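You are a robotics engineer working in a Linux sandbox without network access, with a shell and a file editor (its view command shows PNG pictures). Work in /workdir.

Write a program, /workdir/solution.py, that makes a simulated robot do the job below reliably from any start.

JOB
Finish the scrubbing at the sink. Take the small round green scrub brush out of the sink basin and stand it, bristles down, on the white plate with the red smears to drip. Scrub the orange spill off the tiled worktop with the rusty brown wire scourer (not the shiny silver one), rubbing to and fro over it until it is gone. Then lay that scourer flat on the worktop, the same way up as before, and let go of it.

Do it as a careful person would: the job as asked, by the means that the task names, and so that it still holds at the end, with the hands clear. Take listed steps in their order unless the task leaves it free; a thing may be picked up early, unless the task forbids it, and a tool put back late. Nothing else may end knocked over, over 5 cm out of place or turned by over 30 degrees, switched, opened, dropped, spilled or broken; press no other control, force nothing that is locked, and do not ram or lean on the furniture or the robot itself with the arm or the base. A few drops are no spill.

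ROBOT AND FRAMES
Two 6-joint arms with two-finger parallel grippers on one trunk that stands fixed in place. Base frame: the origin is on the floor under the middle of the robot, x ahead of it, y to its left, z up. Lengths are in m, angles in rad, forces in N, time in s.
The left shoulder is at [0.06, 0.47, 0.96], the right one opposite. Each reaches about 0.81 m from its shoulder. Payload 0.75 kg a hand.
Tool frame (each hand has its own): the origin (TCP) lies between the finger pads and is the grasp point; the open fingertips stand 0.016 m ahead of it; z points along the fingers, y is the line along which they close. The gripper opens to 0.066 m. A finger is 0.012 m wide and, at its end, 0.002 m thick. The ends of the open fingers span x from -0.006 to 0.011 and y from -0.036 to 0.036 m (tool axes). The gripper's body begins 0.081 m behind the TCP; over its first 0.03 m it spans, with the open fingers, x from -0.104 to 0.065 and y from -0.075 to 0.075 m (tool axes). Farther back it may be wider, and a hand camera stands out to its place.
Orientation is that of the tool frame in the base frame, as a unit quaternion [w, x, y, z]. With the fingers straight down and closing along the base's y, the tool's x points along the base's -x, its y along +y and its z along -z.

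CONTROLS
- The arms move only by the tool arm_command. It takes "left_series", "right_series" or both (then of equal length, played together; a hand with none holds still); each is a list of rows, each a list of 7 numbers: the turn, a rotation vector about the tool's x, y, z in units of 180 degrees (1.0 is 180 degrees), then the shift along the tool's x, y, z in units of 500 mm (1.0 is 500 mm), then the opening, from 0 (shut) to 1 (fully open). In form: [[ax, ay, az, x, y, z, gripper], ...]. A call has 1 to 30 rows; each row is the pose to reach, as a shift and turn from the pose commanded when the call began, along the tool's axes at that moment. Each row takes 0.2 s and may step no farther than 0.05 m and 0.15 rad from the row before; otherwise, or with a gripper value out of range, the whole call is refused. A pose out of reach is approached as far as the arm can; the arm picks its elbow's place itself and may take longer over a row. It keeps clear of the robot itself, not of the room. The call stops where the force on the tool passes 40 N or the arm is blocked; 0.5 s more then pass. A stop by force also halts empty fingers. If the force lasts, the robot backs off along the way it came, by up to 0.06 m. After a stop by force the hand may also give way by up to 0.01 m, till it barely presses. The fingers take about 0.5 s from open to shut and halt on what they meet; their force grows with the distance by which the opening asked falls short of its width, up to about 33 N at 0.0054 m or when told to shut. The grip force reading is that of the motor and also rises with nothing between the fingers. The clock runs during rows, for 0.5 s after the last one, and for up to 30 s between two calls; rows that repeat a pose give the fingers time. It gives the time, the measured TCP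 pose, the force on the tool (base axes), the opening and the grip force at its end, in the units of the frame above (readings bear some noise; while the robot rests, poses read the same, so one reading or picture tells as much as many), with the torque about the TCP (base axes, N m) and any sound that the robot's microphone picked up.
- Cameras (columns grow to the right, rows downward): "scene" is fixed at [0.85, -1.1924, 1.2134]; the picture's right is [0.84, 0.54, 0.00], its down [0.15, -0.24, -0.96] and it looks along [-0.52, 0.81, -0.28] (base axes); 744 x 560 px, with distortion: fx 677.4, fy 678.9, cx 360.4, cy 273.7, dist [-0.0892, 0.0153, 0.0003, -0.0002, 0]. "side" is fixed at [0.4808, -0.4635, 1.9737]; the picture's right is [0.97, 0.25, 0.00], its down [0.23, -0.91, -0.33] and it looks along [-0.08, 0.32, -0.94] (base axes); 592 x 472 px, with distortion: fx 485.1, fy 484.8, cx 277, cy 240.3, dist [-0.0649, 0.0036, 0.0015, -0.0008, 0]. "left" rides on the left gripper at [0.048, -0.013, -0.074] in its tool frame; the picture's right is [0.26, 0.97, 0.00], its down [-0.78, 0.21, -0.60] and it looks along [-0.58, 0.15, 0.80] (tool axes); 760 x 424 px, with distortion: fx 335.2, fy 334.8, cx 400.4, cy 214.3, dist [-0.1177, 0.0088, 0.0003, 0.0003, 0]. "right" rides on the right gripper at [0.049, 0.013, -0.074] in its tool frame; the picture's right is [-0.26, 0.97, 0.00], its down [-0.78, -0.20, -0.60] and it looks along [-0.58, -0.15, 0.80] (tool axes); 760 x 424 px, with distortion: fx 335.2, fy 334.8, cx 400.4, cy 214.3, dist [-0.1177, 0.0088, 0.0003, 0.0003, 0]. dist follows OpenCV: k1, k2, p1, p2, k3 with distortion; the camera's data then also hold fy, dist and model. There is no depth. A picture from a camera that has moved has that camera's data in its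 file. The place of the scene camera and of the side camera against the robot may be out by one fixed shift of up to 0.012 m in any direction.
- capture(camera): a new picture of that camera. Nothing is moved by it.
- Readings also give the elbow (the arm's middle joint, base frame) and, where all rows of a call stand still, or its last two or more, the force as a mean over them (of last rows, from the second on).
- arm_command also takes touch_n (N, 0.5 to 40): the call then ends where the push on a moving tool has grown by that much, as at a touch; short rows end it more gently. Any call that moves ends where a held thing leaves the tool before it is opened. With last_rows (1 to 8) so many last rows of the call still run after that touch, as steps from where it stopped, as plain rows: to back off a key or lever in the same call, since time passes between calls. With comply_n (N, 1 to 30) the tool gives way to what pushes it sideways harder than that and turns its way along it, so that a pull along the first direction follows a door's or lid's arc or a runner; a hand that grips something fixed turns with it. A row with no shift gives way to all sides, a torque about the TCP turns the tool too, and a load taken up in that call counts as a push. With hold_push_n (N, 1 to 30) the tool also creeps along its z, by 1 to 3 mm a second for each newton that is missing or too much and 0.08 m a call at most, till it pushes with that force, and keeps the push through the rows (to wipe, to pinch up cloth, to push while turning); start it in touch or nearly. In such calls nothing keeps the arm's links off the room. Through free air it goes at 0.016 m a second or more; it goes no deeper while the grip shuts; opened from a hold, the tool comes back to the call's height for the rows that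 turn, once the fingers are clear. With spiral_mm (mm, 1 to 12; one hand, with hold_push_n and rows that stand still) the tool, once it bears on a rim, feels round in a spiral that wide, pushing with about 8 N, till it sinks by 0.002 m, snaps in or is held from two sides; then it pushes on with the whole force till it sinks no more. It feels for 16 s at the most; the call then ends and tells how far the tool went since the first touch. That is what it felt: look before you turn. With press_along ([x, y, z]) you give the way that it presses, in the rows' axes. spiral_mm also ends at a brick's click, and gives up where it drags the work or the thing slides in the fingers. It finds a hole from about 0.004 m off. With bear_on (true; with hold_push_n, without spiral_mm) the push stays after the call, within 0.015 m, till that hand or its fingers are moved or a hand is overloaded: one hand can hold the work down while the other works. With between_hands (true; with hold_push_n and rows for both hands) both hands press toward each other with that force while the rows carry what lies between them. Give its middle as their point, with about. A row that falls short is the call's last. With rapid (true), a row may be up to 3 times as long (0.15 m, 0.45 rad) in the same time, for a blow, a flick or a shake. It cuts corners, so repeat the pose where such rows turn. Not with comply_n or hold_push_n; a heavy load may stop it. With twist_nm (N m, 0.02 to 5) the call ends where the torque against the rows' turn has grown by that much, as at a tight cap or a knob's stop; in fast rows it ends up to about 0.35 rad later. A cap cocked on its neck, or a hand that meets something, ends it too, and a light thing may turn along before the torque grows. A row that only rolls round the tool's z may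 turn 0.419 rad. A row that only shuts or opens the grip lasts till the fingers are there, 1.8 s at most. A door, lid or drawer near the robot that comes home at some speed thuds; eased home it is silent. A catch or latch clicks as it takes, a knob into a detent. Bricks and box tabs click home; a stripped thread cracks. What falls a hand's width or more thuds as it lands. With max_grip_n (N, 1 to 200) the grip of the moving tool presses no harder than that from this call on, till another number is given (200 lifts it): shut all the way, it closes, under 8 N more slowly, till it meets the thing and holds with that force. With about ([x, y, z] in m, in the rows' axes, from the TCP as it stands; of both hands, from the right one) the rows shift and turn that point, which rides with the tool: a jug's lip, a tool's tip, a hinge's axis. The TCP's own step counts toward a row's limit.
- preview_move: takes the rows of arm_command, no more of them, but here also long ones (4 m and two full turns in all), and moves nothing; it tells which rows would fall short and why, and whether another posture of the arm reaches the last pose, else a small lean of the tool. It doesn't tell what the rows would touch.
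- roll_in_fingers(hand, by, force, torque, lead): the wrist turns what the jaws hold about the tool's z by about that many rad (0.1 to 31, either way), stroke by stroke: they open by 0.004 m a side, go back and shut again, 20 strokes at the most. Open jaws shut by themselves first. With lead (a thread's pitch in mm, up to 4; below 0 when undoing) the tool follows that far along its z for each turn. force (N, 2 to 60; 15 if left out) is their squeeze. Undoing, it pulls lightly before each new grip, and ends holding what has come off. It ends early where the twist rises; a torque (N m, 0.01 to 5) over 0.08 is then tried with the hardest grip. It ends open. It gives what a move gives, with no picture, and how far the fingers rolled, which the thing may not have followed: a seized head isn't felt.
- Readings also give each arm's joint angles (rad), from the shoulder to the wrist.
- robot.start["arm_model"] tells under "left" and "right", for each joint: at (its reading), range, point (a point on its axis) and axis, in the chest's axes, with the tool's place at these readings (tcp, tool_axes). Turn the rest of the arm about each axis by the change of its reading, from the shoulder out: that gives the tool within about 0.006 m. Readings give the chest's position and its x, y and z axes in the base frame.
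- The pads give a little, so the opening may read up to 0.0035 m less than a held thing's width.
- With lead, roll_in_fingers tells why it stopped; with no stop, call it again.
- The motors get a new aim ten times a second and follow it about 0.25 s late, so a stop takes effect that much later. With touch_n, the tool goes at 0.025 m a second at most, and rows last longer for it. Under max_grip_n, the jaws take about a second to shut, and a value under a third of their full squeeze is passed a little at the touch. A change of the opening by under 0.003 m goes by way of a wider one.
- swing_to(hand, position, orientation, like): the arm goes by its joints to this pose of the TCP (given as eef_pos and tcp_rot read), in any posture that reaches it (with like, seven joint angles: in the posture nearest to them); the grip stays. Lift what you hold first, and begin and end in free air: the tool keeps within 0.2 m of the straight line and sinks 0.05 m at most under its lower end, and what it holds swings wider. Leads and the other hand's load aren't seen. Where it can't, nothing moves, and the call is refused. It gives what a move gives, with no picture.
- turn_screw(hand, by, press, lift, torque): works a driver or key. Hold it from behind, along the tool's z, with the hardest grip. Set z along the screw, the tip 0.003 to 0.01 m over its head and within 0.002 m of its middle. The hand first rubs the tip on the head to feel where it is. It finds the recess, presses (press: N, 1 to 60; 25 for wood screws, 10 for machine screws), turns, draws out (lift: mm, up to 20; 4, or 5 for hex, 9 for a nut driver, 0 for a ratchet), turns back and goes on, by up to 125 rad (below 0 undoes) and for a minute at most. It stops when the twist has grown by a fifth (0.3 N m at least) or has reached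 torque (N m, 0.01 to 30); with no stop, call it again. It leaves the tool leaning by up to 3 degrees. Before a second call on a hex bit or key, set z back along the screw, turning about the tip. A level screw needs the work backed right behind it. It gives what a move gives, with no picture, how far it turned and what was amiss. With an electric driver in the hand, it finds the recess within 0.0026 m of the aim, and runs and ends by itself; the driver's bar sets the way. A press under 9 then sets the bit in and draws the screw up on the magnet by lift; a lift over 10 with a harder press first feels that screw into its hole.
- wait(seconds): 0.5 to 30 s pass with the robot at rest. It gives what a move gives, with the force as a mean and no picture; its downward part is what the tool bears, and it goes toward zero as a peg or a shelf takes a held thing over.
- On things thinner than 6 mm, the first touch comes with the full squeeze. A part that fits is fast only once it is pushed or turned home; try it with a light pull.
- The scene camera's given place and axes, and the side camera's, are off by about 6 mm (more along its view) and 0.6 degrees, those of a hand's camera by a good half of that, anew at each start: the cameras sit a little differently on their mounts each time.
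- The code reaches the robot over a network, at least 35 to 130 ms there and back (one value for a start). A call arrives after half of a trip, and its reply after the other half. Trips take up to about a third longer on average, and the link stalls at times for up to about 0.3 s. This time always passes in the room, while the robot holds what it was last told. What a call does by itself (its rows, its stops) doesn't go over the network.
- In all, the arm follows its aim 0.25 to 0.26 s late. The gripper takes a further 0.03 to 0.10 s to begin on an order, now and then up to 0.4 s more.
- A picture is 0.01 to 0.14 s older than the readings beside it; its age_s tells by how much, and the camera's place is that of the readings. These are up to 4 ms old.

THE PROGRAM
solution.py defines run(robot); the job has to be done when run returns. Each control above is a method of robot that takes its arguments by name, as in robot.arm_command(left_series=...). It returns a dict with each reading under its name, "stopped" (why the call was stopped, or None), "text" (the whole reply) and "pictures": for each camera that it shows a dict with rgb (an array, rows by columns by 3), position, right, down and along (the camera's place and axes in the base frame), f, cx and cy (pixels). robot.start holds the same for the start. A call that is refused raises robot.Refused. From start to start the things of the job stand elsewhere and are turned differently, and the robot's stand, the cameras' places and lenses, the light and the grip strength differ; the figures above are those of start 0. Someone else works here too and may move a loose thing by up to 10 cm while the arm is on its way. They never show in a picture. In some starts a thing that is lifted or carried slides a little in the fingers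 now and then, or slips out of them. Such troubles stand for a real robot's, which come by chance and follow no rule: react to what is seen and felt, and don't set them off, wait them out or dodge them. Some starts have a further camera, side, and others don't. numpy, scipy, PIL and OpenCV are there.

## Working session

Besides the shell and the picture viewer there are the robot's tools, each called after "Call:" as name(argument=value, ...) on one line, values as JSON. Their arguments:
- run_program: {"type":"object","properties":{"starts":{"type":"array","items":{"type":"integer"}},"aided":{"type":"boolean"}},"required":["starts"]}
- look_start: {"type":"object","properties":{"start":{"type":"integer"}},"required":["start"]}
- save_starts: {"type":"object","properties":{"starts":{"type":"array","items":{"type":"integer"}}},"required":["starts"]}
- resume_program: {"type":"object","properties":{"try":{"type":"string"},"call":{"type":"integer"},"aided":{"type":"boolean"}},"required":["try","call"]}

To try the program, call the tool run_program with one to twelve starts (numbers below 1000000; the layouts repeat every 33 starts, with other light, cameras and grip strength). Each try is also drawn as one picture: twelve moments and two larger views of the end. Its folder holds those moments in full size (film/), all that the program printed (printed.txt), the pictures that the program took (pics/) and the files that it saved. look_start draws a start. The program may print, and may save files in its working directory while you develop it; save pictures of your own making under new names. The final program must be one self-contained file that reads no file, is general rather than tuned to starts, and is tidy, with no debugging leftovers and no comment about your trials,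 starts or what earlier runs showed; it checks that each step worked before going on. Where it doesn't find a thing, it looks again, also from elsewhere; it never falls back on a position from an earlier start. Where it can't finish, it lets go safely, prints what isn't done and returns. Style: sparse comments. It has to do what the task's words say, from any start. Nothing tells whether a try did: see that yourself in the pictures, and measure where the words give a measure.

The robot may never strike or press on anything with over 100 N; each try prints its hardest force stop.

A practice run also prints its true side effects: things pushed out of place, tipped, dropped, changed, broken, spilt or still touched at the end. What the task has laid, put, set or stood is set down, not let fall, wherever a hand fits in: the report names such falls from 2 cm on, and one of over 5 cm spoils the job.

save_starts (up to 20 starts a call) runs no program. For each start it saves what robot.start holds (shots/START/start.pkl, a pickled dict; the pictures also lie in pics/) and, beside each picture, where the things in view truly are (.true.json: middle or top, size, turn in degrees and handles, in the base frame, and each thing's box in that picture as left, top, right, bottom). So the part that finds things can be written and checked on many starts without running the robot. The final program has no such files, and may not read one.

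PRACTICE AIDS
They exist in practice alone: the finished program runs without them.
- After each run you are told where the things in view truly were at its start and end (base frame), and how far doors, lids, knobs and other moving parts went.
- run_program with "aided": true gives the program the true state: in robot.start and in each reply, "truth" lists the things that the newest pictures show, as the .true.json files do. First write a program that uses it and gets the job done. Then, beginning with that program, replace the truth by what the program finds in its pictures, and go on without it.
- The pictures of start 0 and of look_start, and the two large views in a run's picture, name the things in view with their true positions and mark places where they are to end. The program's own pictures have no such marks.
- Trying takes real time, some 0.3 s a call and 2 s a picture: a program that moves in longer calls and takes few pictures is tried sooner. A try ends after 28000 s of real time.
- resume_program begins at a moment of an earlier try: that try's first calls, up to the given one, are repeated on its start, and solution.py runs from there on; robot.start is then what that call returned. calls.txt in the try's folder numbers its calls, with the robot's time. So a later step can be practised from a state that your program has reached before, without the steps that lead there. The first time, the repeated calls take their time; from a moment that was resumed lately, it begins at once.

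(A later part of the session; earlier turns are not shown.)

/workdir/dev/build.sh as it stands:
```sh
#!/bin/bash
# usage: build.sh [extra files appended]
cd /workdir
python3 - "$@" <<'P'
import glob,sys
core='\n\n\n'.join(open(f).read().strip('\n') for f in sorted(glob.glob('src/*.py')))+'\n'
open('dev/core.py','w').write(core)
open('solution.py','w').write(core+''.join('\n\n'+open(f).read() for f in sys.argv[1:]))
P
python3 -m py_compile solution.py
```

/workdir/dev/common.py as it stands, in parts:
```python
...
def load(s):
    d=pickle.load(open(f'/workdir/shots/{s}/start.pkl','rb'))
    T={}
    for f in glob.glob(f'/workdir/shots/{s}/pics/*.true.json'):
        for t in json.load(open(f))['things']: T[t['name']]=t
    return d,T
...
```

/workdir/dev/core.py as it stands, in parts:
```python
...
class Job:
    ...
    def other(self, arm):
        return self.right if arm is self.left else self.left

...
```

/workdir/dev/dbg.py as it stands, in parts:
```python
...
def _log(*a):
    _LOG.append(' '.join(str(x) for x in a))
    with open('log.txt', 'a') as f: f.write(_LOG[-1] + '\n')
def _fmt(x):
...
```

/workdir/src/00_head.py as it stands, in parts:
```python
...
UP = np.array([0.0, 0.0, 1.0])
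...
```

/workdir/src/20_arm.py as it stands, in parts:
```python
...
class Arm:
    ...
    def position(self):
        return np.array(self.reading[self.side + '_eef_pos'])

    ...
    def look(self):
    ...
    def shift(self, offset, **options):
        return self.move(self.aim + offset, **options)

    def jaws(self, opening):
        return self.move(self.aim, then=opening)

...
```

View /workdir/start0/pics/000_side.png

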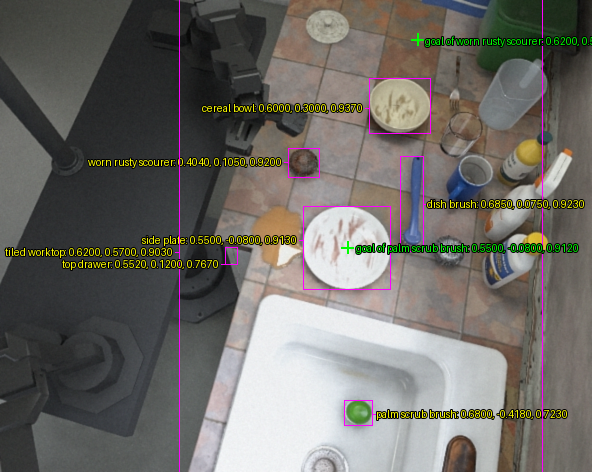

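```bash
cd /workdir && sed -n 1,45p runs/015_start9/log.txt | cut -c1-190; echo ......; sed -n '/grip_scourer/,/!!/p' runs/016_start9/log.txt | cut -c1-190
```

```text
>> feel_worktop left [0.382, 0.295, 0.9205] <y-0 t-0 l0> [0.35, 0.42]
#1 l n7 t2.0 [0.3538, 0.373, 0.9517] <y-0 t1 l-0> lag [0.3, -0.5, 7.7] F [0.6, -1.1, 7.0] w 0.0659 0.1  
#2 l n19 t5.0 [0.3551, 0.3728, 0.9202] <y-0 t1 l-0> lag [1.6, -0.7, 31.2] F [0.2, 0.9, -2.5] w 0.0659 0.0 {'touch_n': 5} stopped in row 12 (left hand): the force on the tool changed by as mu
#3 l n11 t6.0 [0.3541, 0.3729, 0.9204] <y0 t1 l-0> lag [0.6, -0.6, 31.4] F [-4.6, 1.5, -1.3] w 0.0659 0.2 {'touch_n': 5} stopped in row 2 (left hand): the force on the tool changed by as muc
   == feel_worktop 0.0014
@ rise 0.0013999999999999568
#4 l n7 t8.0 [0.3853, 0.2941, 0.9822] <y-0 t1 l-0> lag [-1.7, -0.9, 5.7] F [0.1, 0.9, 5.2] w 0.0659 0.0  
#5 r n16 t11.8 [0.232, 0.0945, 0.9948] <y54 t47 l-0> lag [0.0, -0.5, 9.8] F [0.2, 1.1, 6.4] w 0.0659 0.1  
@----- 0.066 0 0.925
#6 pic left ('palm scrub', [0.501, -0.174, 0.723], 27.0) ('worn rusty', [0.382, 0.295, 0.92], 27.0)
   == find_scourer [0.3708, 0.294, 0.9205]
#7 l n1 t12.6 [0.3781, 0.2943, 0.9695] <y-0 t-0 l0> lag [0.6, -0.6, 2.3] F [5.5, -2.3, 4.4] w 0.0659 0.1  
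#8 l n1 t13.4 [0.377, 0.2941, 0.9684] <y-0 t-0 l0> lag [1.9, -0.4, -2.2] F [8.2, -4.1, 1.5] w 0.0659 0.1  
#9 l n1 t14.2 [0.375, 0.2938, 0.9679] <y0 t-1 l0> lag [1.1, -0.6, -7.2] F [12.5, -6.3, 0.2] w 0.0659 0.0  
#10 pic left ('palm scrub', [0.501, -0.174, 0.723], 27.0) ('worn rusty', [0.382, 0.295, 0.92], 27.0)
   == find_scourer [0.3776, 0.298, 0.9205]
#11 l n1 t15.1 [0.3808, 0.2974, 0.967] <y0 t0 l-0> lag [-0.7, -1.2, -3.1] F [7.3, -5.4, 2.2] w 0.0659 0.0  
#12 l n1 t15.9 [0.383, 0.2983, 0.9657] <y0 t1 l-0> lag [-0.2, -1.0, -0.3] F [6.7, -3.6, 3.9] w 0.0659 0.2  
#13 l n1 t16.8 [0.3831, 0.2998, 0.9657] <y-0 t1 l-0> lag [0.3, 0.8, 2.5] F [-4.7, 2.9, 0.3] w 0.0659 0.1  
#14 l n3 t18.0 [0.3843, 0.297, 0.9338] <y-0 t0 l-0> lag [2.0, -0.2, 9.9] F [1.8, -1.4, 9.0] w 0.0659 0.0  
#15 l n1 t18.7 [0.383, 0.2984, 0.9261] <y0 t0 l-0> lag [2.5, 0.1, 9.6] F [2.1, -0.2, 11.1] w 0.0659 0.0  
#16 l n1 t20.6 [0.3834, 0.3019, 0.9253] <y0 t0 l0> lag [2.9, 3.6, 8.8] F [-7.0, 6.3, 9.0] w 0.02 27.5  
#17 pic right ('palm scrub', [0.501, -0.174, 0.723], 27.0) ('worn rusty', [0.383, 0.299, 0.919], None)
@ shut 20.6 [0.3834, 0.3019, 0.9253] Fz 9.0 w 0.02 27.5 [ -5.  -3. -10.]
#18 l n13 t23.8 [0.3834, 0.2999, 0.9209] <y0 t-1 l1> lag [0.0, -2.0, -2.5] F [12.7, -6.3, 3.7] w 0.0181 26.9  
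#19 pic right ('palm scrub', [0.501, -0.174, 0.723], 27.0) ('worn rusty', [0.382, 0.296, 0.922], None)
@ rubbed y 23.8 [0.3834, 0.2999, 0.9209] Fz 3.7 w 0.0181 26.9 [ -4.  -4. -17.]
#20 l n13 t27.1 [0.3841, 0.2979, 0.9248] <y0 t-1 l0> lag [0.7, -4.0, -2.4] F [12.4, -9.5, 3.6] w 0.0175 25.8  
#21 pic right ('palm scrub', [0.501, -0.174, 0.723], 27.0) ('worn rusty', [0.382, 0.294, 0.923], None)
@ rubbed y 27.1 [0.3841, 0.2979, 0.9248] Fz 3.6 w 0.0175 25.8 [ -3.  -4. -14.]
#22 l n13 t30.3 [0.383, 0.296, 0.9251] <y0 t-1 l0> lag [-0.4, -5.9, -3.3] F [12.4, -8.6, 3.5] w 0.0175 26.6  
#23 pic right ('palm scrub', [0.501, -0.174, 0.723], 27.0) ('worn rusty', [0.381, 0.292, 0.924], None)
@ rubbed y 30.3 [0.383, 0.296, 0.9251] Fz 3.5 w 0.0175 26.6 [ -3.  -4. -15.]
#24 l n13 t33.5 [0.3856, 0.3014, 0.9261] <y0 t-1 l1> lag [2.2, -0.5, -3.2] F [14.9, -5.3, 2.9] w 0.0178 25.7  
#25 pic right ('palm scrub', [0.501, -0.174, 0.723], 27.0) ('worn rusty', [0.384, 0.298, 0.924], None)
@ rubbed x 33.5 [0.3856, 0.3014, 0.9261] Fz 2.9 w 0.0178 25.7 [ -3.  -3. -14.]
#26 l n13 t36.8 [0.3868, 0.3014, 0.9258] <y0 t-1 l1> lag [3.4, -0.5, -3.7] F [14.4, -5.8, 3.0] w 0.0178 25.1  
#27 pic right ('palm scrub', [0.501, -0.174, 0.723], 27.0) ('worn rusty', [0.385, 0.298, 0.924], None)
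@ rubbed x 36.8 [0.3868, 0.3014, 0.9258] Fz 3.0 w 0.0178 25.1 [ -3.  -3. -14.]
#28 l n13 t40.0 [0.384, 0.2973, 0.9252] <y0 t-1 l0> lag [0.6, -4.6, -4.7] F [12.7, -8.9, 3.1] w 0.0175 25.4  
#29 pic right ('palm scrub', [0.501, -0.174, 0.723], 27.0) ('worn rusty', [0.382, 0.294, 0.924], None)
@ rubbed y 40.0 [0.384, 0.2973, 0.9252] Fz 3.1 w 0.0175 25.4 [ -3.  -3. -15.]
#30 pic left ('palm scrub', [0.501, -0.174, 0.723], 27.0) ('worn rusty', [0.382, 0.294, 0.924], None)
#31 l n1 t41.6 [0.3841, 0.2995, 0.9253] <y0 t-1 l0> lag [0.7, -2.4, -4.6] F [10.5, -7.7, 0.6] w 0.0373 9.5  
#32 l n11 t45.2 [0.3816, 0.3002, 0.9492] <y0 t-2 l1> lag [-2.5, 0.7, -11.2] F [1.6, -0.5, -6.4] w 0.0365 5.9  
......
>> grip_scourer left [0.3695, 0.2964, 0.9205] [0.385, 0.235]
>> feel_worktop left [0.3695, 0.2964, 0.9205] [0.385, 0.235]
#7 l n8 t9.8 [0.394, 0.2069, 0.9518] <y-38 t1 l0> lag [1.2, -2.6, 8.8] F [1.2, -1.2, 6.8] w 0.0659 0.1  
#8 l n18 t12.7 [0.3939, 0.2083, 0.921] <y-38 t1 l0> lag [1.1, -1.2, 32.0] F [-3.8, 3.1, -1.6] w 0.0659 0.1 {'touch_n': 5} stopped in row 12 (left hand): the force on the tool changed by as m
#9 l n11 t13.9 [0.3933, 0.2093, 0.921] <y-38 t0 l0> lag [0.5, -0.2, 32.0] F [-5.5, 5.7, -3.9] w 0.0659 0.1 {'touch_n': 5} stopped in row 3 (left hand): the force on the tool changed by as mu
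   == feel_worktop 0.001983
#10 l n12 t16.9 [0.3712, 0.2903, 0.9805] <y-90 t-1 l-1> lag [1.7, -2.1, -5.5] F [13.2, -8.6, 2.1] w 0.0659 0.1  
#11 pic left ('palm scrub', [0.501, -0.174, 0.723], 27.0) ('worn rusty', [0.382, 0.295, 0.92], 27.0)
   == find_scourer [0.3763, 0.2963, 0.9205]
#12 l n2 t18.0 [0.3755, 0.2924, 0.9725] <y-90 t0 l1> lag [0.9, -2.1, 1.0] F [6.1, -3.9, 4.6] w 0.0659 0.1  
#13 l n1 t18.8 [0.3758, 0.2934, 0.9712] <y-90 t1 l1> lag [0.4, -1.0, 6.3] F [-1.8, -0.7, 4.3] w 0.0659 0.1  
#14 l n1 t19.5 [0.3761, 0.2938, 0.9661] <y-90 t-0 l0> lag [0.3, 0.4, 6.4] F [-1.1, 1.1, 4.6] w 0.0659 0.1  
#15 l n2 t20.5 [0.377, 0.2929, 0.9616] <y-90 t0 l0> lag [1.2, -0.5, 6.9] F [0.5, -1.0, 6.4] w 0.0659 0.1  
#16 pic left ('palm scrub', [0.501, -0.174, 0.723], 27.0) ('worn rusty', [0.382, 0.295, 0.92], 27.0)
   == find_scourer [0.3782, 0.2958, 0.9205]
#17 l n4 t23.8 [0.3822, 0.2923, 0.9309] <y-90 t0 l1> lag [5.1, -0.0, 11.8] F [-1.6, 1.2, 11.0] w 0.0149 30.3 {'then': 0.0} 
#18 l n1 t24.6 [0.3821, 0.292, 0.931] <y-90 t0 l1> lag [5.0, -0.3, 11.9] F [-0.4, 0.9, 11.8] w 0.0146 28.6 {'then': 0.0} 
#19 pic left ('palm scrub', [0.501, -0.174, 0.723], 27.0) ('worn rusty', [0.386, 0.295, 0.918], None)
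>> rub left arr(2996, 2)
>> slide left (([0.3444, 0.0797], 0.1935), ([0.349, 0.0609], 0.2859), ([0.3553, 0.0426], 0.3783), ([0.3444, 0.0797], 0.1935), ([0.3405, 0.1182], 0.008777))
#21 l n31 t32.1 [0.3566, 0.0597, 0.9328] <y18 t1 l-0> lag [5.7, 4.9, 7.8] F [-11.1, 16.8, 4.0] w 0.0022 32.8  
!! slide the scourer slipped
```

```bash
cd /workdir && cat dev/v.py dev/crop.py; ls runs/016_start22/pics runs/016_start22/film; python3 dev/v.py 2 0.9 015_start9/pics/020_right 015_start9/pics/033_right 015_start9/pics/036_left 016_start22/pics/018_left
```

```text
import sys,glob
from common import *
fs=[f for n in sys.argv[3:] for f in sorted(glob.glob(f'/workdir/runs/{n}*.png')+glob.glob(f'/workdir/runs/{n}*.jpg'))]
mont([cv2.imread(f)[...,::-1] for f in fs],int(sys.argv[1]),'/workdir/dev/m1.jpg',float(sys.argv[2]),[f.split('start')[1].split('/')[0]+':'+os.path.basename(f)[:-4] for f in fs])
import sys,glob
from common import *
x0,y0,x1,y1=map(int,sys.argv[3].split(','))
fs=[f for n in sys.argv[4:] for f in sorted(glob.glob(f'/workdir/runs/{n}*.png')) if '/000_' not in f]
mont([np.ascontiguousarray((255*(cv2.imread(f)[y0:y1,x0:x1,::-1]/255)**0.7).astype(np.uint8)) for f in fs],int(sys.argv[1]),'/workdir/dev/m1.jpg',float(sys.argv[2]),[os.path.basename(f)[:3] for f in fs])
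runs/016_start22/film:
00_0s.png
01_0s.png
02_8s.png
03_8s.png
04_13s.png
05_13s.png
06_19s.png
07_19s.png
08_25s.png
09_25s.png
10_27s.png
11_27s.png

runs/016_start22/pics:
000_left.json
000_left.png
000_right.json
000_right.png
000_scene.json
000_scene.png
000_side.json
000_side.png
002_left.json
002_left.png
004_left.json
004_left.png
007_right.json
007_right.png
013_left.json
013_left.png
018_left.json
018_left.png
022_left.json
022_left.png
```

View /workdir/dev/m1.jpg

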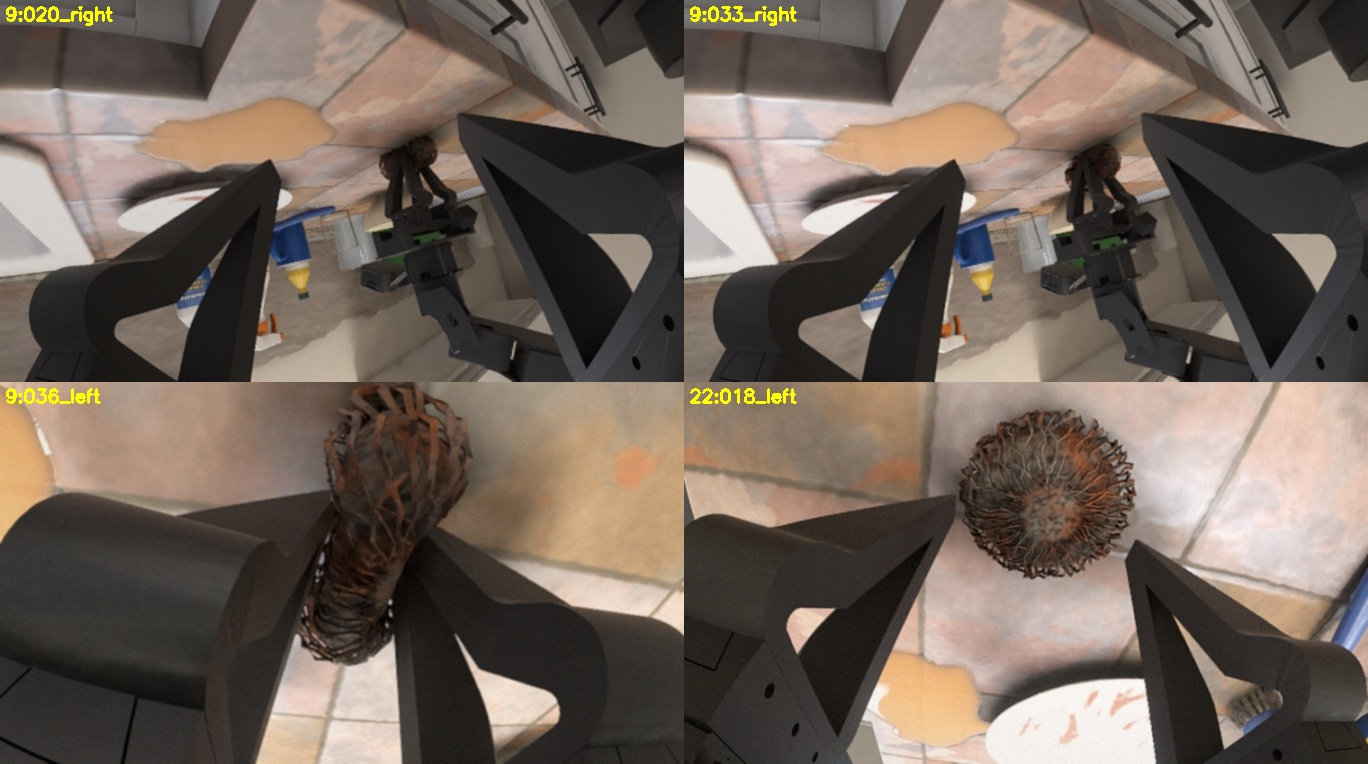

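```bash
cd /workdir && sed -n 28,40p runs/015_start9/calls.txt | cut -c1-150; python3 - <<'P'
import pickle
s=pickle.load(open('shots/9/start.pkl','rb'))
print(s['arm_model']['left']['point'][1], s['arm_model']['right']['point'][1], s['chest position']); print(list(s))
P
cat shots/9/pics/*left.true.json | head -c 1500; cat runs/016_start9/printed.txt | tail -5
```

```text
28 40.0 s arm_command
29 40.0 s capture
30 40.1 s capture
31 41.6 s arm_command
32 45.2 s arm_command
33 45.2 s capture
34 46.2 s arm_command
35 47.2 s arm_command
36 47.3 s capture
37 47.4 s capture
38 48.6 s arm_command
39 49.3 s arm_command
40 50.1 s arm_command
[0.06, 0.47, 0.0] [0.06, -0.47, 0.0] [-0.0001, -0.0002, 0.96]
['stopped', 'text', 'time', 'left_eef_pos', 'left_tcp_rot', 'left_force', 'left_wrist_torque', 'left_grip_width', 'left_finger_force', 'left_joint angles', 'left_elbow', 'right_eef_pos', 'right_tcp_rot', 'right_force', 'right_wrist_torque', 'right_grip_width', 'right_finger_force', 'right_joint angles', 'right_elbow', 'chest position', 'chest axes', 'pictures', 'arm_model']
{"time_s": 0.0, "things": [{"name": "palm scrub brush", "centre": [0.501, -0.174, 0.723], "size": [0.065, 0.058, 0.054], "yaw": 27.0, "tilt": 0, "foot_top_z": [0.696, 0.75]}, {"name": "side plate", "centre": [0.55, 0.12, 0.913], "size": [0.2, 0.197, 0.02], "yaw": -90.0, "tilt": 0, "foot_top_z": [0.903, 0.923], "box": [57, 71, 266, 265]}, {"name": "worn rusty scourer", "centre": [0.382, 0.295, 0.92], "size": [0.074, 0.074, 0.035], "yaw": 27.0, "tilt": 0, "foot_top_z": [0.903, 0.938], "box": [316, -42, 435, 82]}, {"name": "cereal bowl", "centre": [0.6, 0.5, 0.937], "size": [0.15, 0.148, 0.068], "yaw": -90.0, "tilt": 0, "foot_top_z": [0.903, 0.971], "box": [464, 245, 611, 353]}, {"name": "dish brush", "centre": [0.685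, 0.275, 0.923], "size": [0.25, 0.05, 0.039], "yaw": -86.0, "tilt": 0, "foot_top_z": [0.903, 0.942], "handles": [[0.68, 0.34, 0.916]], "box": [212, 269, 422, 316]}, {"name": "top drawer", "centre": [0.552, 0.32, 0.767], "handles": [[0.231, 0.32, 0.787]], "moves": "slides", "axis": [-1.0, 0.0, 0.0], "now": 0.0, "shut_open": [0.0, 0.64]}, {"name": "mug", "centre": [0.785, 0.33, 0.95], "size": [0.116, 0.078, 0.095], "yaw": -120.0, "tilt": 0, "foot_top_z": [0.903, 0.998], "handles": [[0.758, 0.283, 0.958]], "box": [311, 326, 392, 416]}, {"name": "tumbler", "centre": [0.76, 0.46, 0.949], "size": [0.08, 0.078, 0.092], "yaw": -90.0, "tilt": 0, "foot_top_z": [0.903, 0.995], "box": [420, 321, 487, 409]}, {"name": "steel scourer", "centre": [0.78, 0.17, 0.92], "size": [0.074,  File "solution.py", line 829, in slide
    raise Failed('the scourer slipped')
<run_path>.Failed: the scourer slipped

real 61 s; failures: ['the scourer slipped']
```

```bash
cd /workdir && cat > dev/res.py <<'P'
def _resumed(robot, lag=(0,0,0), side='left', opening=0.0):
    robot.start.setdefault('arm_model', {'left': {'point': [0, [0.06, 0.47, 0.0]]}, 'right': {'point': [0, [0.06, -0.47, 0.0]]}})
    job = Job(robot); arm = getattr(job, side); arm.aim = arm.aim - np.array(lag) / 1000; arm.opening = opening
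    return job, arm, job.other(arm)
def _note(arm, w, tag):
    r = arm.robot.r.capture(camera=w.side); s = [t for t in r['truth'] if 'rusty' in t['name']]
    a = arm.reading; h = arm.side
    s = s[0] if s else {}
    _log('@', tag, a['time'], a[h + '_eef_pos'], _fmt(arm.axes), 'Fz', a[h + '_force'][2], 'w', a[h + '_grip_width'], a[h + '_finger_force'], '|', s.get('centre'), s.get('foot_top_z'), s.get('size'), s.get('tilt'))
P
cat > dev/e5.py <<'P'
def _run(robot):
    job, arm, w = _resumed(robot, (0.6, -4.6, -4.7))
    _note(arm, w, 'start')
    for z in (0.930, 0.935, 0.940, 0.945, 0.945, 0.945, 0.95, 0.95, 0.95):
        arm.shift(UP * (z - arm.position[2]), step=0.005, rest=4); _note(arm, w, 'up')
P
dev/build.sh dev/dbg.py dev/res.py dev/e5.py
```

```text
(no output)
```

Call:
resume_program(try="015_start9", call=28, aided=true)

```text
start 9: the program ran to its end; ended at 55 s after 19 calls; force stops 0; side effects: old scourer tipped; old scourer is still touched; picture: runs/017_start9/film.png
truly, at the start (base frame, m): palm scrub brush middle [0.501, -0.174, 0.723], turned 27.0 degrees; side plate middle [0.55, 0.12, 0.913], turned -90.0 degrees; worn rusty scourer middle [0.382, 0.295, 0.92], turned 27.0 degrees; cereal bowl middle [0.6, 0.5, 0.937], turned -90.0 degrees; dish brush middle [0.685, 0.275, 0.923], turned -86.0 degrees; top drawer middle [0.552, 0.32, 0.767], slid to 0.0 (shut 0.0, open 0.64); mug middle [0.785, 0.33, 0.95], turned -120.0 degrees; tumbler middle [0.76, 0.46, 0.949], turned -90.0 degrees; steel scourer middle [0.78, 0.17, 0.92], turned -90.0 degrees
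truly, at the end (base frame, m): palm scrub brush middle [0.501, -0.174, 0.723], turned 27.0 degrees; side plate middle [0.55, 0.12, 0.913], turned -90.0 degrees; worn rusty scourer middle [0.38, 0.299, 0.948]; tiled worktop top [0.62, 0.77, 0.903], turned -90.0 degrees; top drawer middle [0.552, 0.32, 0.767], slid to 0.0 (shut 0.0, open 0.64); cereal bowl middle [0.6, 0.5, 0.937], turned -90.0 degrees; dish brush middle [0.685, 0.275, 0.923], turned -86.0 degrees; second drawer middle [0.552, 0.32, 0.614], slid to 0.0 (shut 0.0, open 0.64); mug middle [0.785, 0.33, 0.95], turned -120.0 degrees; tumbler middle [0.76, 0.46, 0.949], turned -90.0 degrees; steel scourer middle [0.78, 0.17, 0.92], turned -90.0 degrees
truly, parts that move: top drawer slides from 0 (shut) to 640 (open) mm: 0 at the start, 0 to 0 on the way, 0 at the end; second drawer slides from 0 (shut) to 640 (open) mm: 0 at the start, 0 to 0 on the way, 0 at the end
real 95 s; failures: []
```

```bash
cd /workdir && grep '^@' runs/017_start9/log.txt; python3 dev/crop.py 5 2.0 390,110,520,250 '017_start9/pics/*right'
```

```text
@ start 40.0 [0.3842, 0.2974, 0.9253] <y0 t-1 l0> Fz 4.0 w 0.0175 24.9 | [0.382, 0.294, 0.924] None None None
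@ up 41.6 [0.3829, 0.2997, 0.9263] <y0 t-2 l1> Fz -6.4 w 0.0175 25.4 | [0.381, 0.296, 0.925] None None None
@ up 43.5 [0.3811, 0.3005, 0.9328] <y0 t-2 l1> Fz -8.1 w 0.0175 25.3 | [0.379, 0.297, 0.931] None None None
@ up 45.3 [0.3808, 0.3018, 0.9386] <y0 t-2 l1> Fz -7.8 w 0.0175 25.4 | [0.379, 0.299, 0.936] None None None
@ up 47.1 [0.3818, 0.3018, 0.9447] <y0 t-2 l1> Fz -8.5 w 0.0175 25.0 | [0.38, 0.299, 0.942] None None None
@ up 48.7 [0.3816, 0.302, 0.9458] <y0 t-2 l1> Fz -8.4 w 0.0175 25.1 | [0.379, 0.299, 0.944] None None None
@ up 50.3 [0.3821, 0.3022, 0.9463] <y0 t-2 l1> Fz -6.8 w 0.0175 25.5 | [0.38, 0.299, 0.944] None None None
@ up 51.9 [0.3819, 0.3025, 0.949] <y0 t-2 l1> Fz -8.2 w 0.0175 25.2 | [0.38, 0.299, 0.947] None None None
@ up 53.6 [0.382, 0.3025, 0.9501] <y0 t-2 l1> Fz -7.2 w 0.0175 24.7 | [0.38, 0.299, 0.948] None None None
@ up 55.2 [0.3821, 0.3024, 0.9506] <y0 t-2 l1> Fz -7.6 w 0.0175 24.8 | [0.38, 0.299, 0.948] None None None
```

View /workdir/dev/m1.jpg

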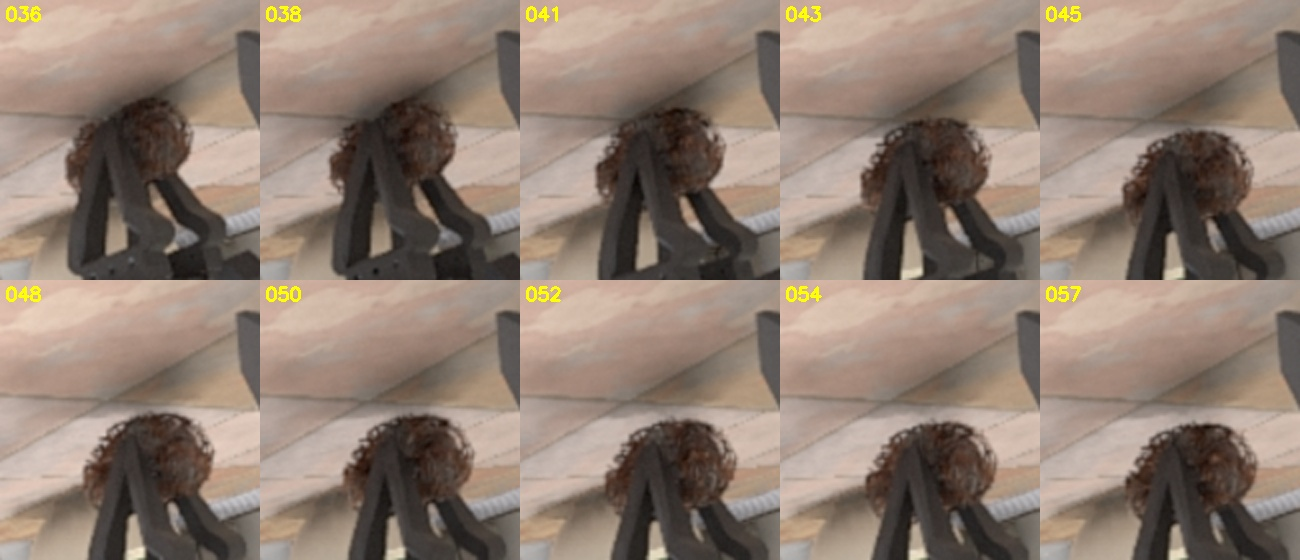

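```bash
cd /workdir && cat > dev/e5.py <<'P'
def _run(robot):
    job, arm, w = _resumed(robot, (0.6, -4.6, -4.7))
    for o in (0.45, 0.65, 0.85, 1.0):
        arm.jaws(o); _note(arm, w, 'open')
    arm.look()
    for z in (0.928, 0.931, 0.934, 0.937, 0.940, 0.943, 0.946, 0.949, 0.952, 0.955):
        arm.shift(UP * (z - arm.position[2]), step=0.005, rest=8); _note(arm, w, 'up')
    arm.look()
P
dev/build.sh dev/dbg.py dev/res.py dev/e5.py
```

```text
(no output)
```

Call:
resume_program(try="015_start9", call=28, aided=true)

```text
start 9: the program ran to its end; ended at 69 s after 30 calls; force stops 0; side effects: old scourer is still touched; picture: runs/018_start9/film.png
truly, at the start (base frame, m): palm scrub brush middle [0.501, -0.174, 0.723], turned 27.0 degrees; side plate middle [0.55, 0.12, 0.913], turned -90.0 degrees; worn rusty scourer middle [0.382, 0.295, 0.92], turned 27.0 degrees; cereal bowl middle [0.6, 0.5, 0.937], turned -90.0 degrees; dish brush middle [0.685, 0.275, 0.923], turned -86.0 degrees; top drawer middle [0.552, 0.32, 0.767], slid to 0.0 (shut 0.0, open 0.64); mug middle [0.785, 0.33, 0.95], turned -120.0 degrees; tumbler middle [0.76, 0.46, 0.949], turned -90.0 degrees; steel scourer middle [0.78, 0.17, 0.92], turned -90.0 degrees
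truly, at the end (base frame, m): palm scrub brush middle [0.501, -0.174, 0.723], turned 27.0 degrees; side plate middle [0.55, 0.12, 0.913], turned -90.0 degrees; worn rusty scourer middle [0.382, 0.301, 0.94]; tiled worktop top [0.62, 0.77, 0.903], turned -90.0 degrees; top drawer middle [0.552, 0.32, 0.767], slid to 0.0 (shut 0.0, open 0.64); cereal bowl middle [0.6, 0.5, 0.937], turned -90.0 degrees; dish brush middle [0.685, 0.275, 0.923], turned -86.0 degrees; second drawer middle [0.552, 0.32, 0.614], slid to 0.0 (shut 0.0, open 0.64); mug middle [0.785, 0.33, 0.95], turned -120.0 degrees; tumbler middle [0.76, 0.46, 0.949], turned -90.0 degrees; steel scourer middle [0.78, 0.17, 0.92], turned -90.0 degrees
truly, parts that move: top drawer slides from 0 (shut) to 640 (open) mm: 0 at the start, 0 to 0 on the way, 0 at the end; second drawer slides from 0 (shut) to 640 (open) mm: 0 at the start, 0 to 0 on the way, 0 at the end
real 139 s; failures: []
```

```bash
cd /workdir && grep '^@' runs/018_start9/log.txt | sed 's/ None//g'; python3 dev/crop.py 7 1.5 380,110,530,250 '018_start9/pics/*right'
```

```text
@ open 41.0 [0.3845, 0.2999, 0.9251] <y0 t-1 l0> Fz 0.9 w 0.0311 13.5 | [0.382, 0.297, 0.922]
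@ open 42.0 [0.3844, 0.3, 0.9251] <y0 t-1 l0> Fz -0.9 w 0.0421 7.6 | [0.383, 0.297, 0.921]
@ open 43.0 [0.3843, 0.2999, 0.9252] <y0 t-1 l0> Fz 0.4 w 0.0551 3.3 | [0.383, 0.296, 0.921]
@ open 44.0 [0.3842, 0.3, 0.9252] <y0 t-1 l0> Fz 1.1 w 0.0659 1.1 | [0.383, 0.296, 0.921]
@ up 46.5 [0.3834, 0.3004, 0.9257] <y0 t-2 l1> Fz -4.7 w 0.0659 1.2 | [0.383, 0.297, 0.921]
@ up 49.2 [0.3817, 0.3021, 0.928] <y0 t-2 l1> Fz -6.9 w 0.0659 1.1 | [0.382, 0.299, 0.922]
@ up 51.8 [0.3818, 0.3017, 0.9339] <y0 t-2 l1> Fz -7.3 w 0.0659 0.7 | [0.383, 0.3, 0.925]
@ up 54.2 [0.3812, 0.3025, 0.9369] <y0 t-2 l1> Fz -8.2 w 0.0659 0.4 | [0.382, 0.3, 0.926]
@ up 56.6 [0.3813, 0.3023, 0.9395] <y0 t-2 l1> Fz -9.1 w 0.0659 0.9 | [0.382, 0.301, 0.927]
@ up 59.1 [0.3824, 0.3019, 0.9432] <y0 t-2 l1> Fz -8.1 w 0.0659 1.4 | [0.383, 0.301, 0.929]
@ up 61.5 [0.3821, 0.3021, 0.9453] <y0 t-2 l1> Fz -7.9 w 0.0659 0.8 | [0.383, 0.301, 0.93]
@ up 63.9 [0.3813, 0.3025, 0.9489] <y0 t-2 l1> Fz -7.6 w 0.0659 0.6 | [0.382, 0.301, 0.933]
@ up 66.3 [0.3817, 0.302, 0.9528] <y0 t-2 l1> Fz -8.3 w 0.0659 0.4 | [0.382, 0.301, 0.937]
@ up 68.7 [0.3812, 0.3024, 0.9553] <y0 t-2 l1> Fz -8.4 w 0.0659 0.4 | [0.382, 0.301, 0.94]
```

View /workdir/dev/m1.jpg

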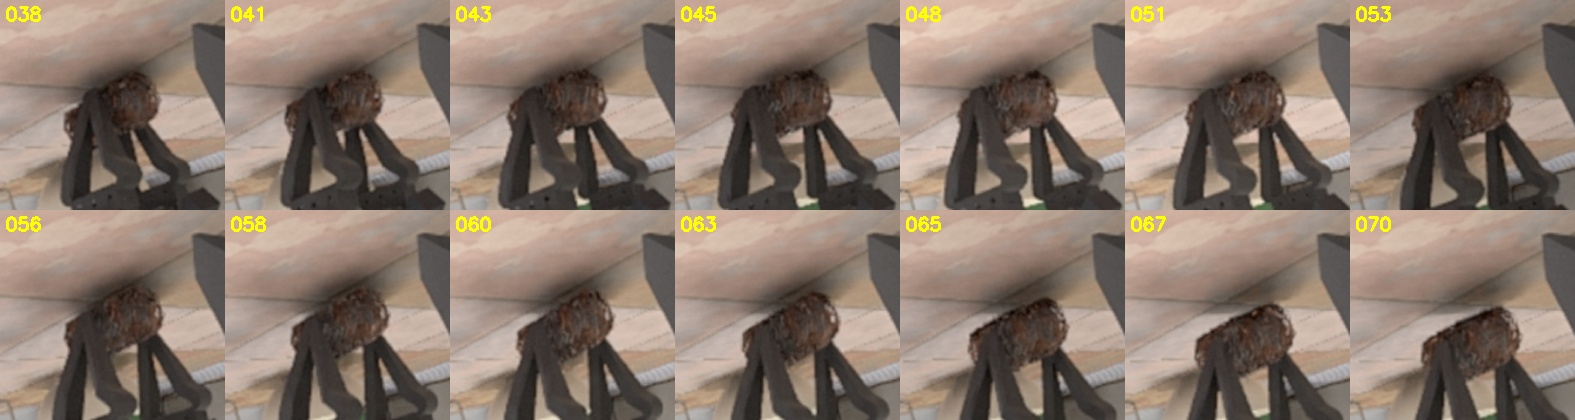

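```bash
cd /workdir && grep -n "61.5\|44.0" runs/018_start9/calls.txt; grep "t61.5\|t44.0" runs/018_start9/log.txt | cut -c1-150; cat > dev/e5.py <<'P'
def _run(robot):
    job, arm, w = _resumed(robot, (-1.5, 0.5, -10), opening=1.0)
    for o in (0.85, 0.7, 0.55, 0.4, 0.7, 1.0):
        arm.jaws(o); _note(arm, w, 'jaw')
    for z in (0.95, 0.955, 0.96):
        arm.shift(UP * (z - arm.position[2]), step=0.005, rest=2); _note(arm, w, 'up')
    arm.look()
P
dev/build.sh dev/dbg.py dev/res.py dev/e5.py
```

```text
35:35 44.0 s arm_command
50:50 61.5 s arm_command
51:51 61.5 s capture
#4 l n1 t44.0 [0.3842, 0.3, 0.9252] <y0 t-1 l0> lag [0.6, -2.0, -4.8] F [8.6, -5.2, 1.1] w 0.0659 1.1 {'then': 1.0} 
#12 l n9 t61.5 [0.3821, 0.3021, 0.9453] <y0 t-2 l1> lag [-1.5, 0.1, -11.3] F [1.9, -1.6, -7.9] w 0.0659 0.8  
```

Call:
resume_program(try="018_start9", call=50, aided=true)

```text
start 9: the program ran to its end; ended at 74 s after 19 calls; force stops 0; side effects: old scourer is still touched; picture: runs/019_start9/film.png
truly, at the start (base frame, m): palm scrub brush middle [0.501, -0.174, 0.723], turned 27.0 degrees; side plate middle [0.55, 0.12, 0.913], turned -90.0 degrees; worn rusty scourer middle [0.382, 0.295, 0.92], turned 27.0 degrees; cereal bowl middle [0.6, 0.5, 0.937], turned -90.0 degrees; dish brush middle [0.685, 0.275, 0.923], turned -86.0 degrees; top drawer middle [0.552, 0.32, 0.767], slid to 0.0 (shut 0.0, open 0.64); mug middle [0.785, 0.33, 0.95], turned -120.0 degrees; tumbler middle [0.76, 0.46, 0.949], turned -90.0 degrees; steel scourer middle [0.78, 0.17, 0.92], turned -90.0 degrees
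truly, at the end (base frame, m): palm scrub brush middle [0.501, -0.174, 0.723], turned 27.0 degrees; side plate middle [0.55, 0.12, 0.913], turned -90.0 degrees; worn rusty scourer middle [0.378, 0.305, 0.937]; tiled worktop top [0.62, 0.77, 0.903], turned -90.0 degrees; top drawer middle [0.552, 0.32, 0.767], slid to 0.0 (shut 0.0, open 0.64); cereal bowl middle [0.6, 0.5, 0.937], turned -90.0 degrees; dish brush middle [0.685, 0.275, 0.923], turned -86.0 degrees; second drawer middle [0.552, 0.32, 0.614], slid to 0.0 (shut 0.0, open 0.64); mug middle [0.785, 0.33, 0.95], turned -120.0 degrees; tumbler middle [0.76, 0.46, 0.949], turned -90.0 degrees; steel scourer middle [0.78, 0.17, 0.92], turned -90.0 degrees
truly, parts that move: top drawer slides from 0 (shut) to 640 (open) mm: 0 at the start, 0 to 0 on the way, 0 at the end; second drawer slides from 0 (shut) to 640 (open) mm: 0 at the start, 0 to 0 on the way, 0 at the end
real 75 s; failures: []
```

```bash
cd /workdir && grep '^@' runs/019_start9/log.txt | sed 's/ None//g'; python3 dev/crop.py 5 1.5 360,100,550,250 '019_start9/pics/*right'
```

```text
@ jaw 63.2 [0.3824, 0.3026, 0.9458] <y0 t-2 l1> Fz -6.1 w 0.0545 2.2 | [0.383, 0.303, 0.929]
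@ jaw 64.8 [0.3824, 0.3023, 0.9468] <y0 t-2 l1> Fz -2.1 w 0.0443 4.5 | [0.384, 0.304, 0.929]
@ jaw 65.8 [0.3823, 0.3021, 0.9471] <y0 t-2 l1> Fz 1.5 w 0.034 6.4 | [0.384, 0.304, 0.929]
@ jaw 67.0 [0.382, 0.3023, 0.9472] <y0 t-2 l1> Fz 0.0 w 0.0273 10.3 | [0.384, 0.305, 0.929]
@ jaw 68.8 [0.3829, 0.3017, 0.9471] <y-0 t-2 l1> Fz 2.4 w 0.0446 3.6 | [0.385, 0.303, 0.93]
@ jaw 69.9 [0.3826, 0.3019, 0.9472] <y-0 t-2 l1> Fz -2.4 w 0.0659 0.0 | [0.383, 0.3, 0.931]
@ up 71.1 [0.3812, 0.3025, 0.9477] <y0 t-3 l1> Fz -1.4 w 0.0659 0.0 | [0.382, 0.302, 0.932]
@ up 72.5 [0.3817, 0.3023, 0.9518] <y0 t-3 l1> Fz -6.2 w 0.0659 0.0 | [0.379, 0.304, 0.933]
@ up 73.9 [0.3813, 0.3027, 0.9564] <y0 t-3 l1> Fz -8.7 w 0.0659 0.1 | [0.378, 0.305, 0.937]
```

View /workdir/dev/m1.jpg

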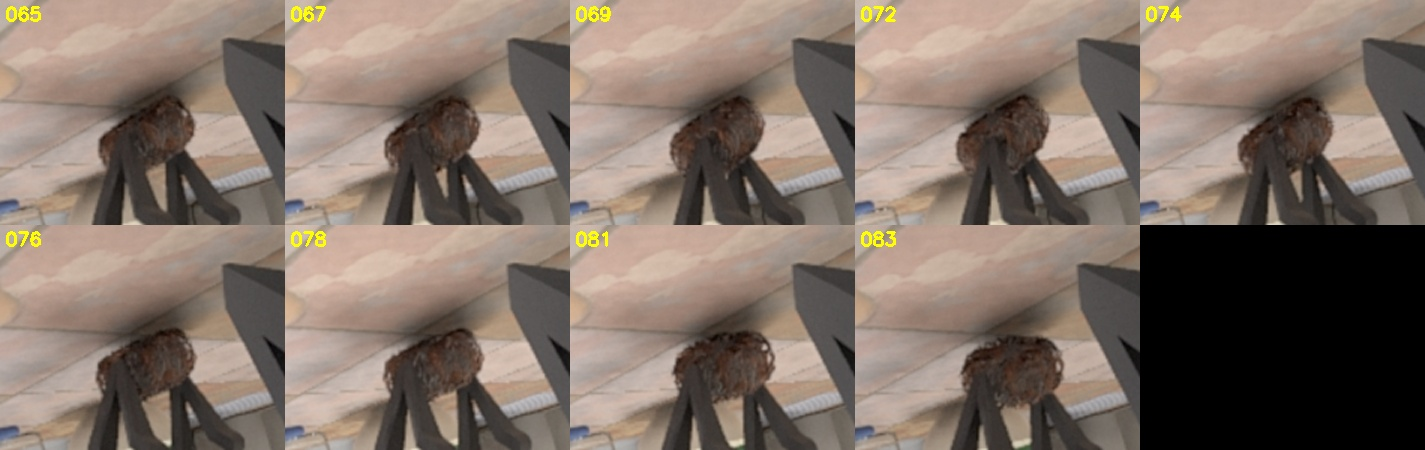

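```bash
cd /workdir && grep '^@' runs/015_start22/log.txt | cut -c1-110; echo; grep '^@' runs/015_start9/log.txt | sed -n '10,30p' | cut -c1-110; for r in 011_start9 012_start9 013_start9 014_start9; do echo "== $r"; sed -n '/^def _run/,$p' runs/$r/solution.py | tail -n +5 | cut -c1-170 | head -16; done
```

```text
@ rise 0.0010000000000000009
@----- 0.066 0.035 0.93
@ shut 19.4 [0.4538, 0.3298, 0.93] Fz 1.5 w 0.0379 10.6 [-0.  0. -5.]
@    stopped in row 7 (left hand): the held thing left the tool; 

@ raised 45.2 [0.3816, 0.3002, 0.9492] Fz -6.4 w 0.0365 5.9 [-5.  2.  1.]
@ off 47.2 [0.3835, 0.2995, 0.9876] Fz -8.2 w 0.0659 0.1 [-1.  2.  3.]
@----- 0.045 0.03 0.936
@ shut 58.6 [0.432, 0.3012, 0.9374] Fz 3.8 w 0.0348 4.5 [ 0.  5. -2.]
@    stopped in row 2 (left hand): the held thing left the tool; 
@    stopped in row 2 (left hand): the held thing left the tool; 
@    stopped in row 3 (left hand): the held thing left the tool; 
@    stopped in row 2 (left hand): the held thing left the tool; 
@    stopped in row 2 (left hand): the held thing left the tool; 
@    stopped in row 2 (left hand): the held thing left the tool; 
@ rubbed y 64.1 [0.4353, 0.2994, 0.9432] Fz 3.5 w 0.0335 3.6 [ 0.  4. -2.]
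@    stopped in row 2 (left hand): the held thing left the tool; 
@ rubbed y 68.3 [0.4343, 0.301, 0.9308] Fz 3.2 w 0.0292 3.5 [ -2.  -3. -15.]
@ rubbed y 72.1 [0.4315, 0.2982, 0.9275] Fz 0.0 w 0.0329 1.0 [ -1.  -4. -24.]
@ rubbed x 75.8 [0.4322, 0.2986, 0.9327] Fz 0.0 w 0.0329 0.9 [ -2.  -5. -22.]
@ rubbed x 79.6 [0.4324, 0.301, 0.9362] Fz -4.2 w 0.0286 3.5 [ -4.  -4. -22.]
@ rubbed y 82.9 [0.432, 0.2983, 0.9347] Fz -0.8 w 0.0289 3.9 [ -3.  -4. -22.]
@ raised 84.6 [0.4308, 0.2982, 0.9451] Fz -8.7 w 0.0289 3.1 [ -3.  -4. -22.]
@ off 86.6 [0.4324, 0.2968, 0.9847] Fz -8.2 w 0.0659 0.0 [-13.  41.  44.]
== 011_start9
    axes=attitude(b-0.15,0); tip=axes@[0.004,0,0.016]
    arm.travel(sc-tip+UP*0.04,axes,job.room,1.0)
    w.travel(at_height(sc[:2]-0.125*heading(b),0.965),attitude(b+0.05,0.85),job.room,1.02)
    for zs in ([0.934],[0.927],[0.9235],[0.925,0.933,0.924,0.93]):
        _log('-----',zs)
        for back in (0.035,0.028):
            sc=find_scourer(arm.look(),sc,0.15); arm.settle(sc-tip+UP*back,axes)
        for z in zs: arm.settle(at_height(sc-tip,z),axes,0.001)
        w.look(); arm.jaws(0); w.look()
        arm.shift(UP*0.045,step=0.015); arm.jaws(0); w.look()
        arm.move(at_height(arm.aim,0.934),step=0.01); arm.jaws(0.066); arm.shift(UP*0.05)
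== 012_start9
    axes=attitude(b-0.15,0); tip=axes@[0.003,0,0.016]
    arm.travel(sc-tip+UP*0.04,axes,job.room,1.0)
    w.travel(at_height(sc[:2]-0.125*heading(b),0.965),attitude(b+0.05,0.85),job.room,1.02)
    for z,wd in ((0.926,0.052),(0.926,0.044),(0.926,0.036)):
        _log('-----',z,wd)
        for back in (0.035,0.028):
            sc=find_scourer(arm.look(),sc,0.15); arm.settle(sc-tip+UP*back,axes)
        arm.settle(at_height(sc-tip,z),axes,0.001); low=arm.aim
        arm.jaws(wd); w.look()
        arm.shift(UP*0.045,step=0.015); arm.play([(arm.aim,arm.aim_axes)]*8); w.look()
        arm.move(low+UP*0.002,step=0.01); u=axes[:,1]
        arm.through([(low+UP*0.004+u*k,arm.aim_axes) for k in (0.03,-0.03,0.03,-0.03,0)],step=0.02); w.look()
        arm.jaws(0.066); arm.shift(UP*0.06)
    arm.look()
== 013_start9
    sc=at_height(T['worn rusty scourer'],SCOURER_Z); b=w.bearing(sc)
    first=abs(sc[0]-0.382)<0.002
    axes=attitude(b-0.15,0); tip=axes@[0.003,0,0.016]
    rise=job.feel_worktop(arm,sc,axes,P+[-0.2,0.1]); _log('@ rise',rise)
    arm.travel(sc-tip+UP*0.04,axes,job.room,0.99)
    w.travel(at_height(sc[:2]-0.125*heading(b),0.965),attitude(b+0.05,0.85),job.room,1.02)
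    def note(tag,pic=False):
        r=arm.reading
        if pic: w.look(); tr=_LOG[-1].split("'worn rusty',")[-1]
        _log('@',tag,r['left_eef_pos'],'Fz',r['left_force'][2],'w',r['left_grip_width'],r['left_finger_force'],(r['stopped'] or '')[8:17],tr if pic else '')
    for z,f in ((0.934,6),(0.934,12)) if first else ((0.934,9),(0.931,16)):
        _log('@-----',z,f)
        for back in (0.03,0.018):
            v=arm.look(); v.position-=UP*rise; sc=find_scourer(v,sc,0.15); _log('@ seen',sc.round(4)); arm.settle(sc-tip+UP*(back+rise),axes)
        arm.settle(at_height(sc-tip,z+rise),axes,0.0015); note('down',True); arm.look()
        arm.jaws(0,max_grip_n=f); note('shut'); arm.play([(arm.aim,arm.aim_axes)]*3); note('shut',True)
== 014_start9
    sc=at_height(T['worn rusty scourer'],SCOURER_Z); b=w.bearing(sc)
    first=abs(sc[0]-0.382)<0.002
    axes=attitude(b-0.15,0); tip=axes@[0.003,0,0.016]
    rise=job.feel_worktop(arm,sc,axes,P+[-0.2,0.3]); _log('@ rise',rise)
    arm.travel(sc-tip+UP*0.04,axes,job.room,0.99)
    def note(tag,pic=False):
        r=arm.reading; tr=''
        if pic: w.look(); tr=((np.array(eval(_LOG[-1].split("'worn rusty',")[-1].split(']')[0]+']'))-arm.position-tip)@axes*1000).round()
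        _log('@',tag,r['time'],r['left_eef_pos'],'Fz',r['left_force'][2],'w',r['left_grip_width'],r['left_finger_force'],(r['stopped'] or '')[8:45],tr)
    def centre():
        nonlocal sc
        for back in (0.035,0.025):
            v=arm.look(); v.position-=UP*rise; sc=find_scourer(v,sc,0.15); arm.settle(sc-tip+UP*(back+rise),axes)
    if first:
        w.travel(at_height(sc[:2]-0.135*heading(b),0.965),attitude(b+0.05,0.85),job.room,1.02)
        for wd in (0.06,0.054):
```

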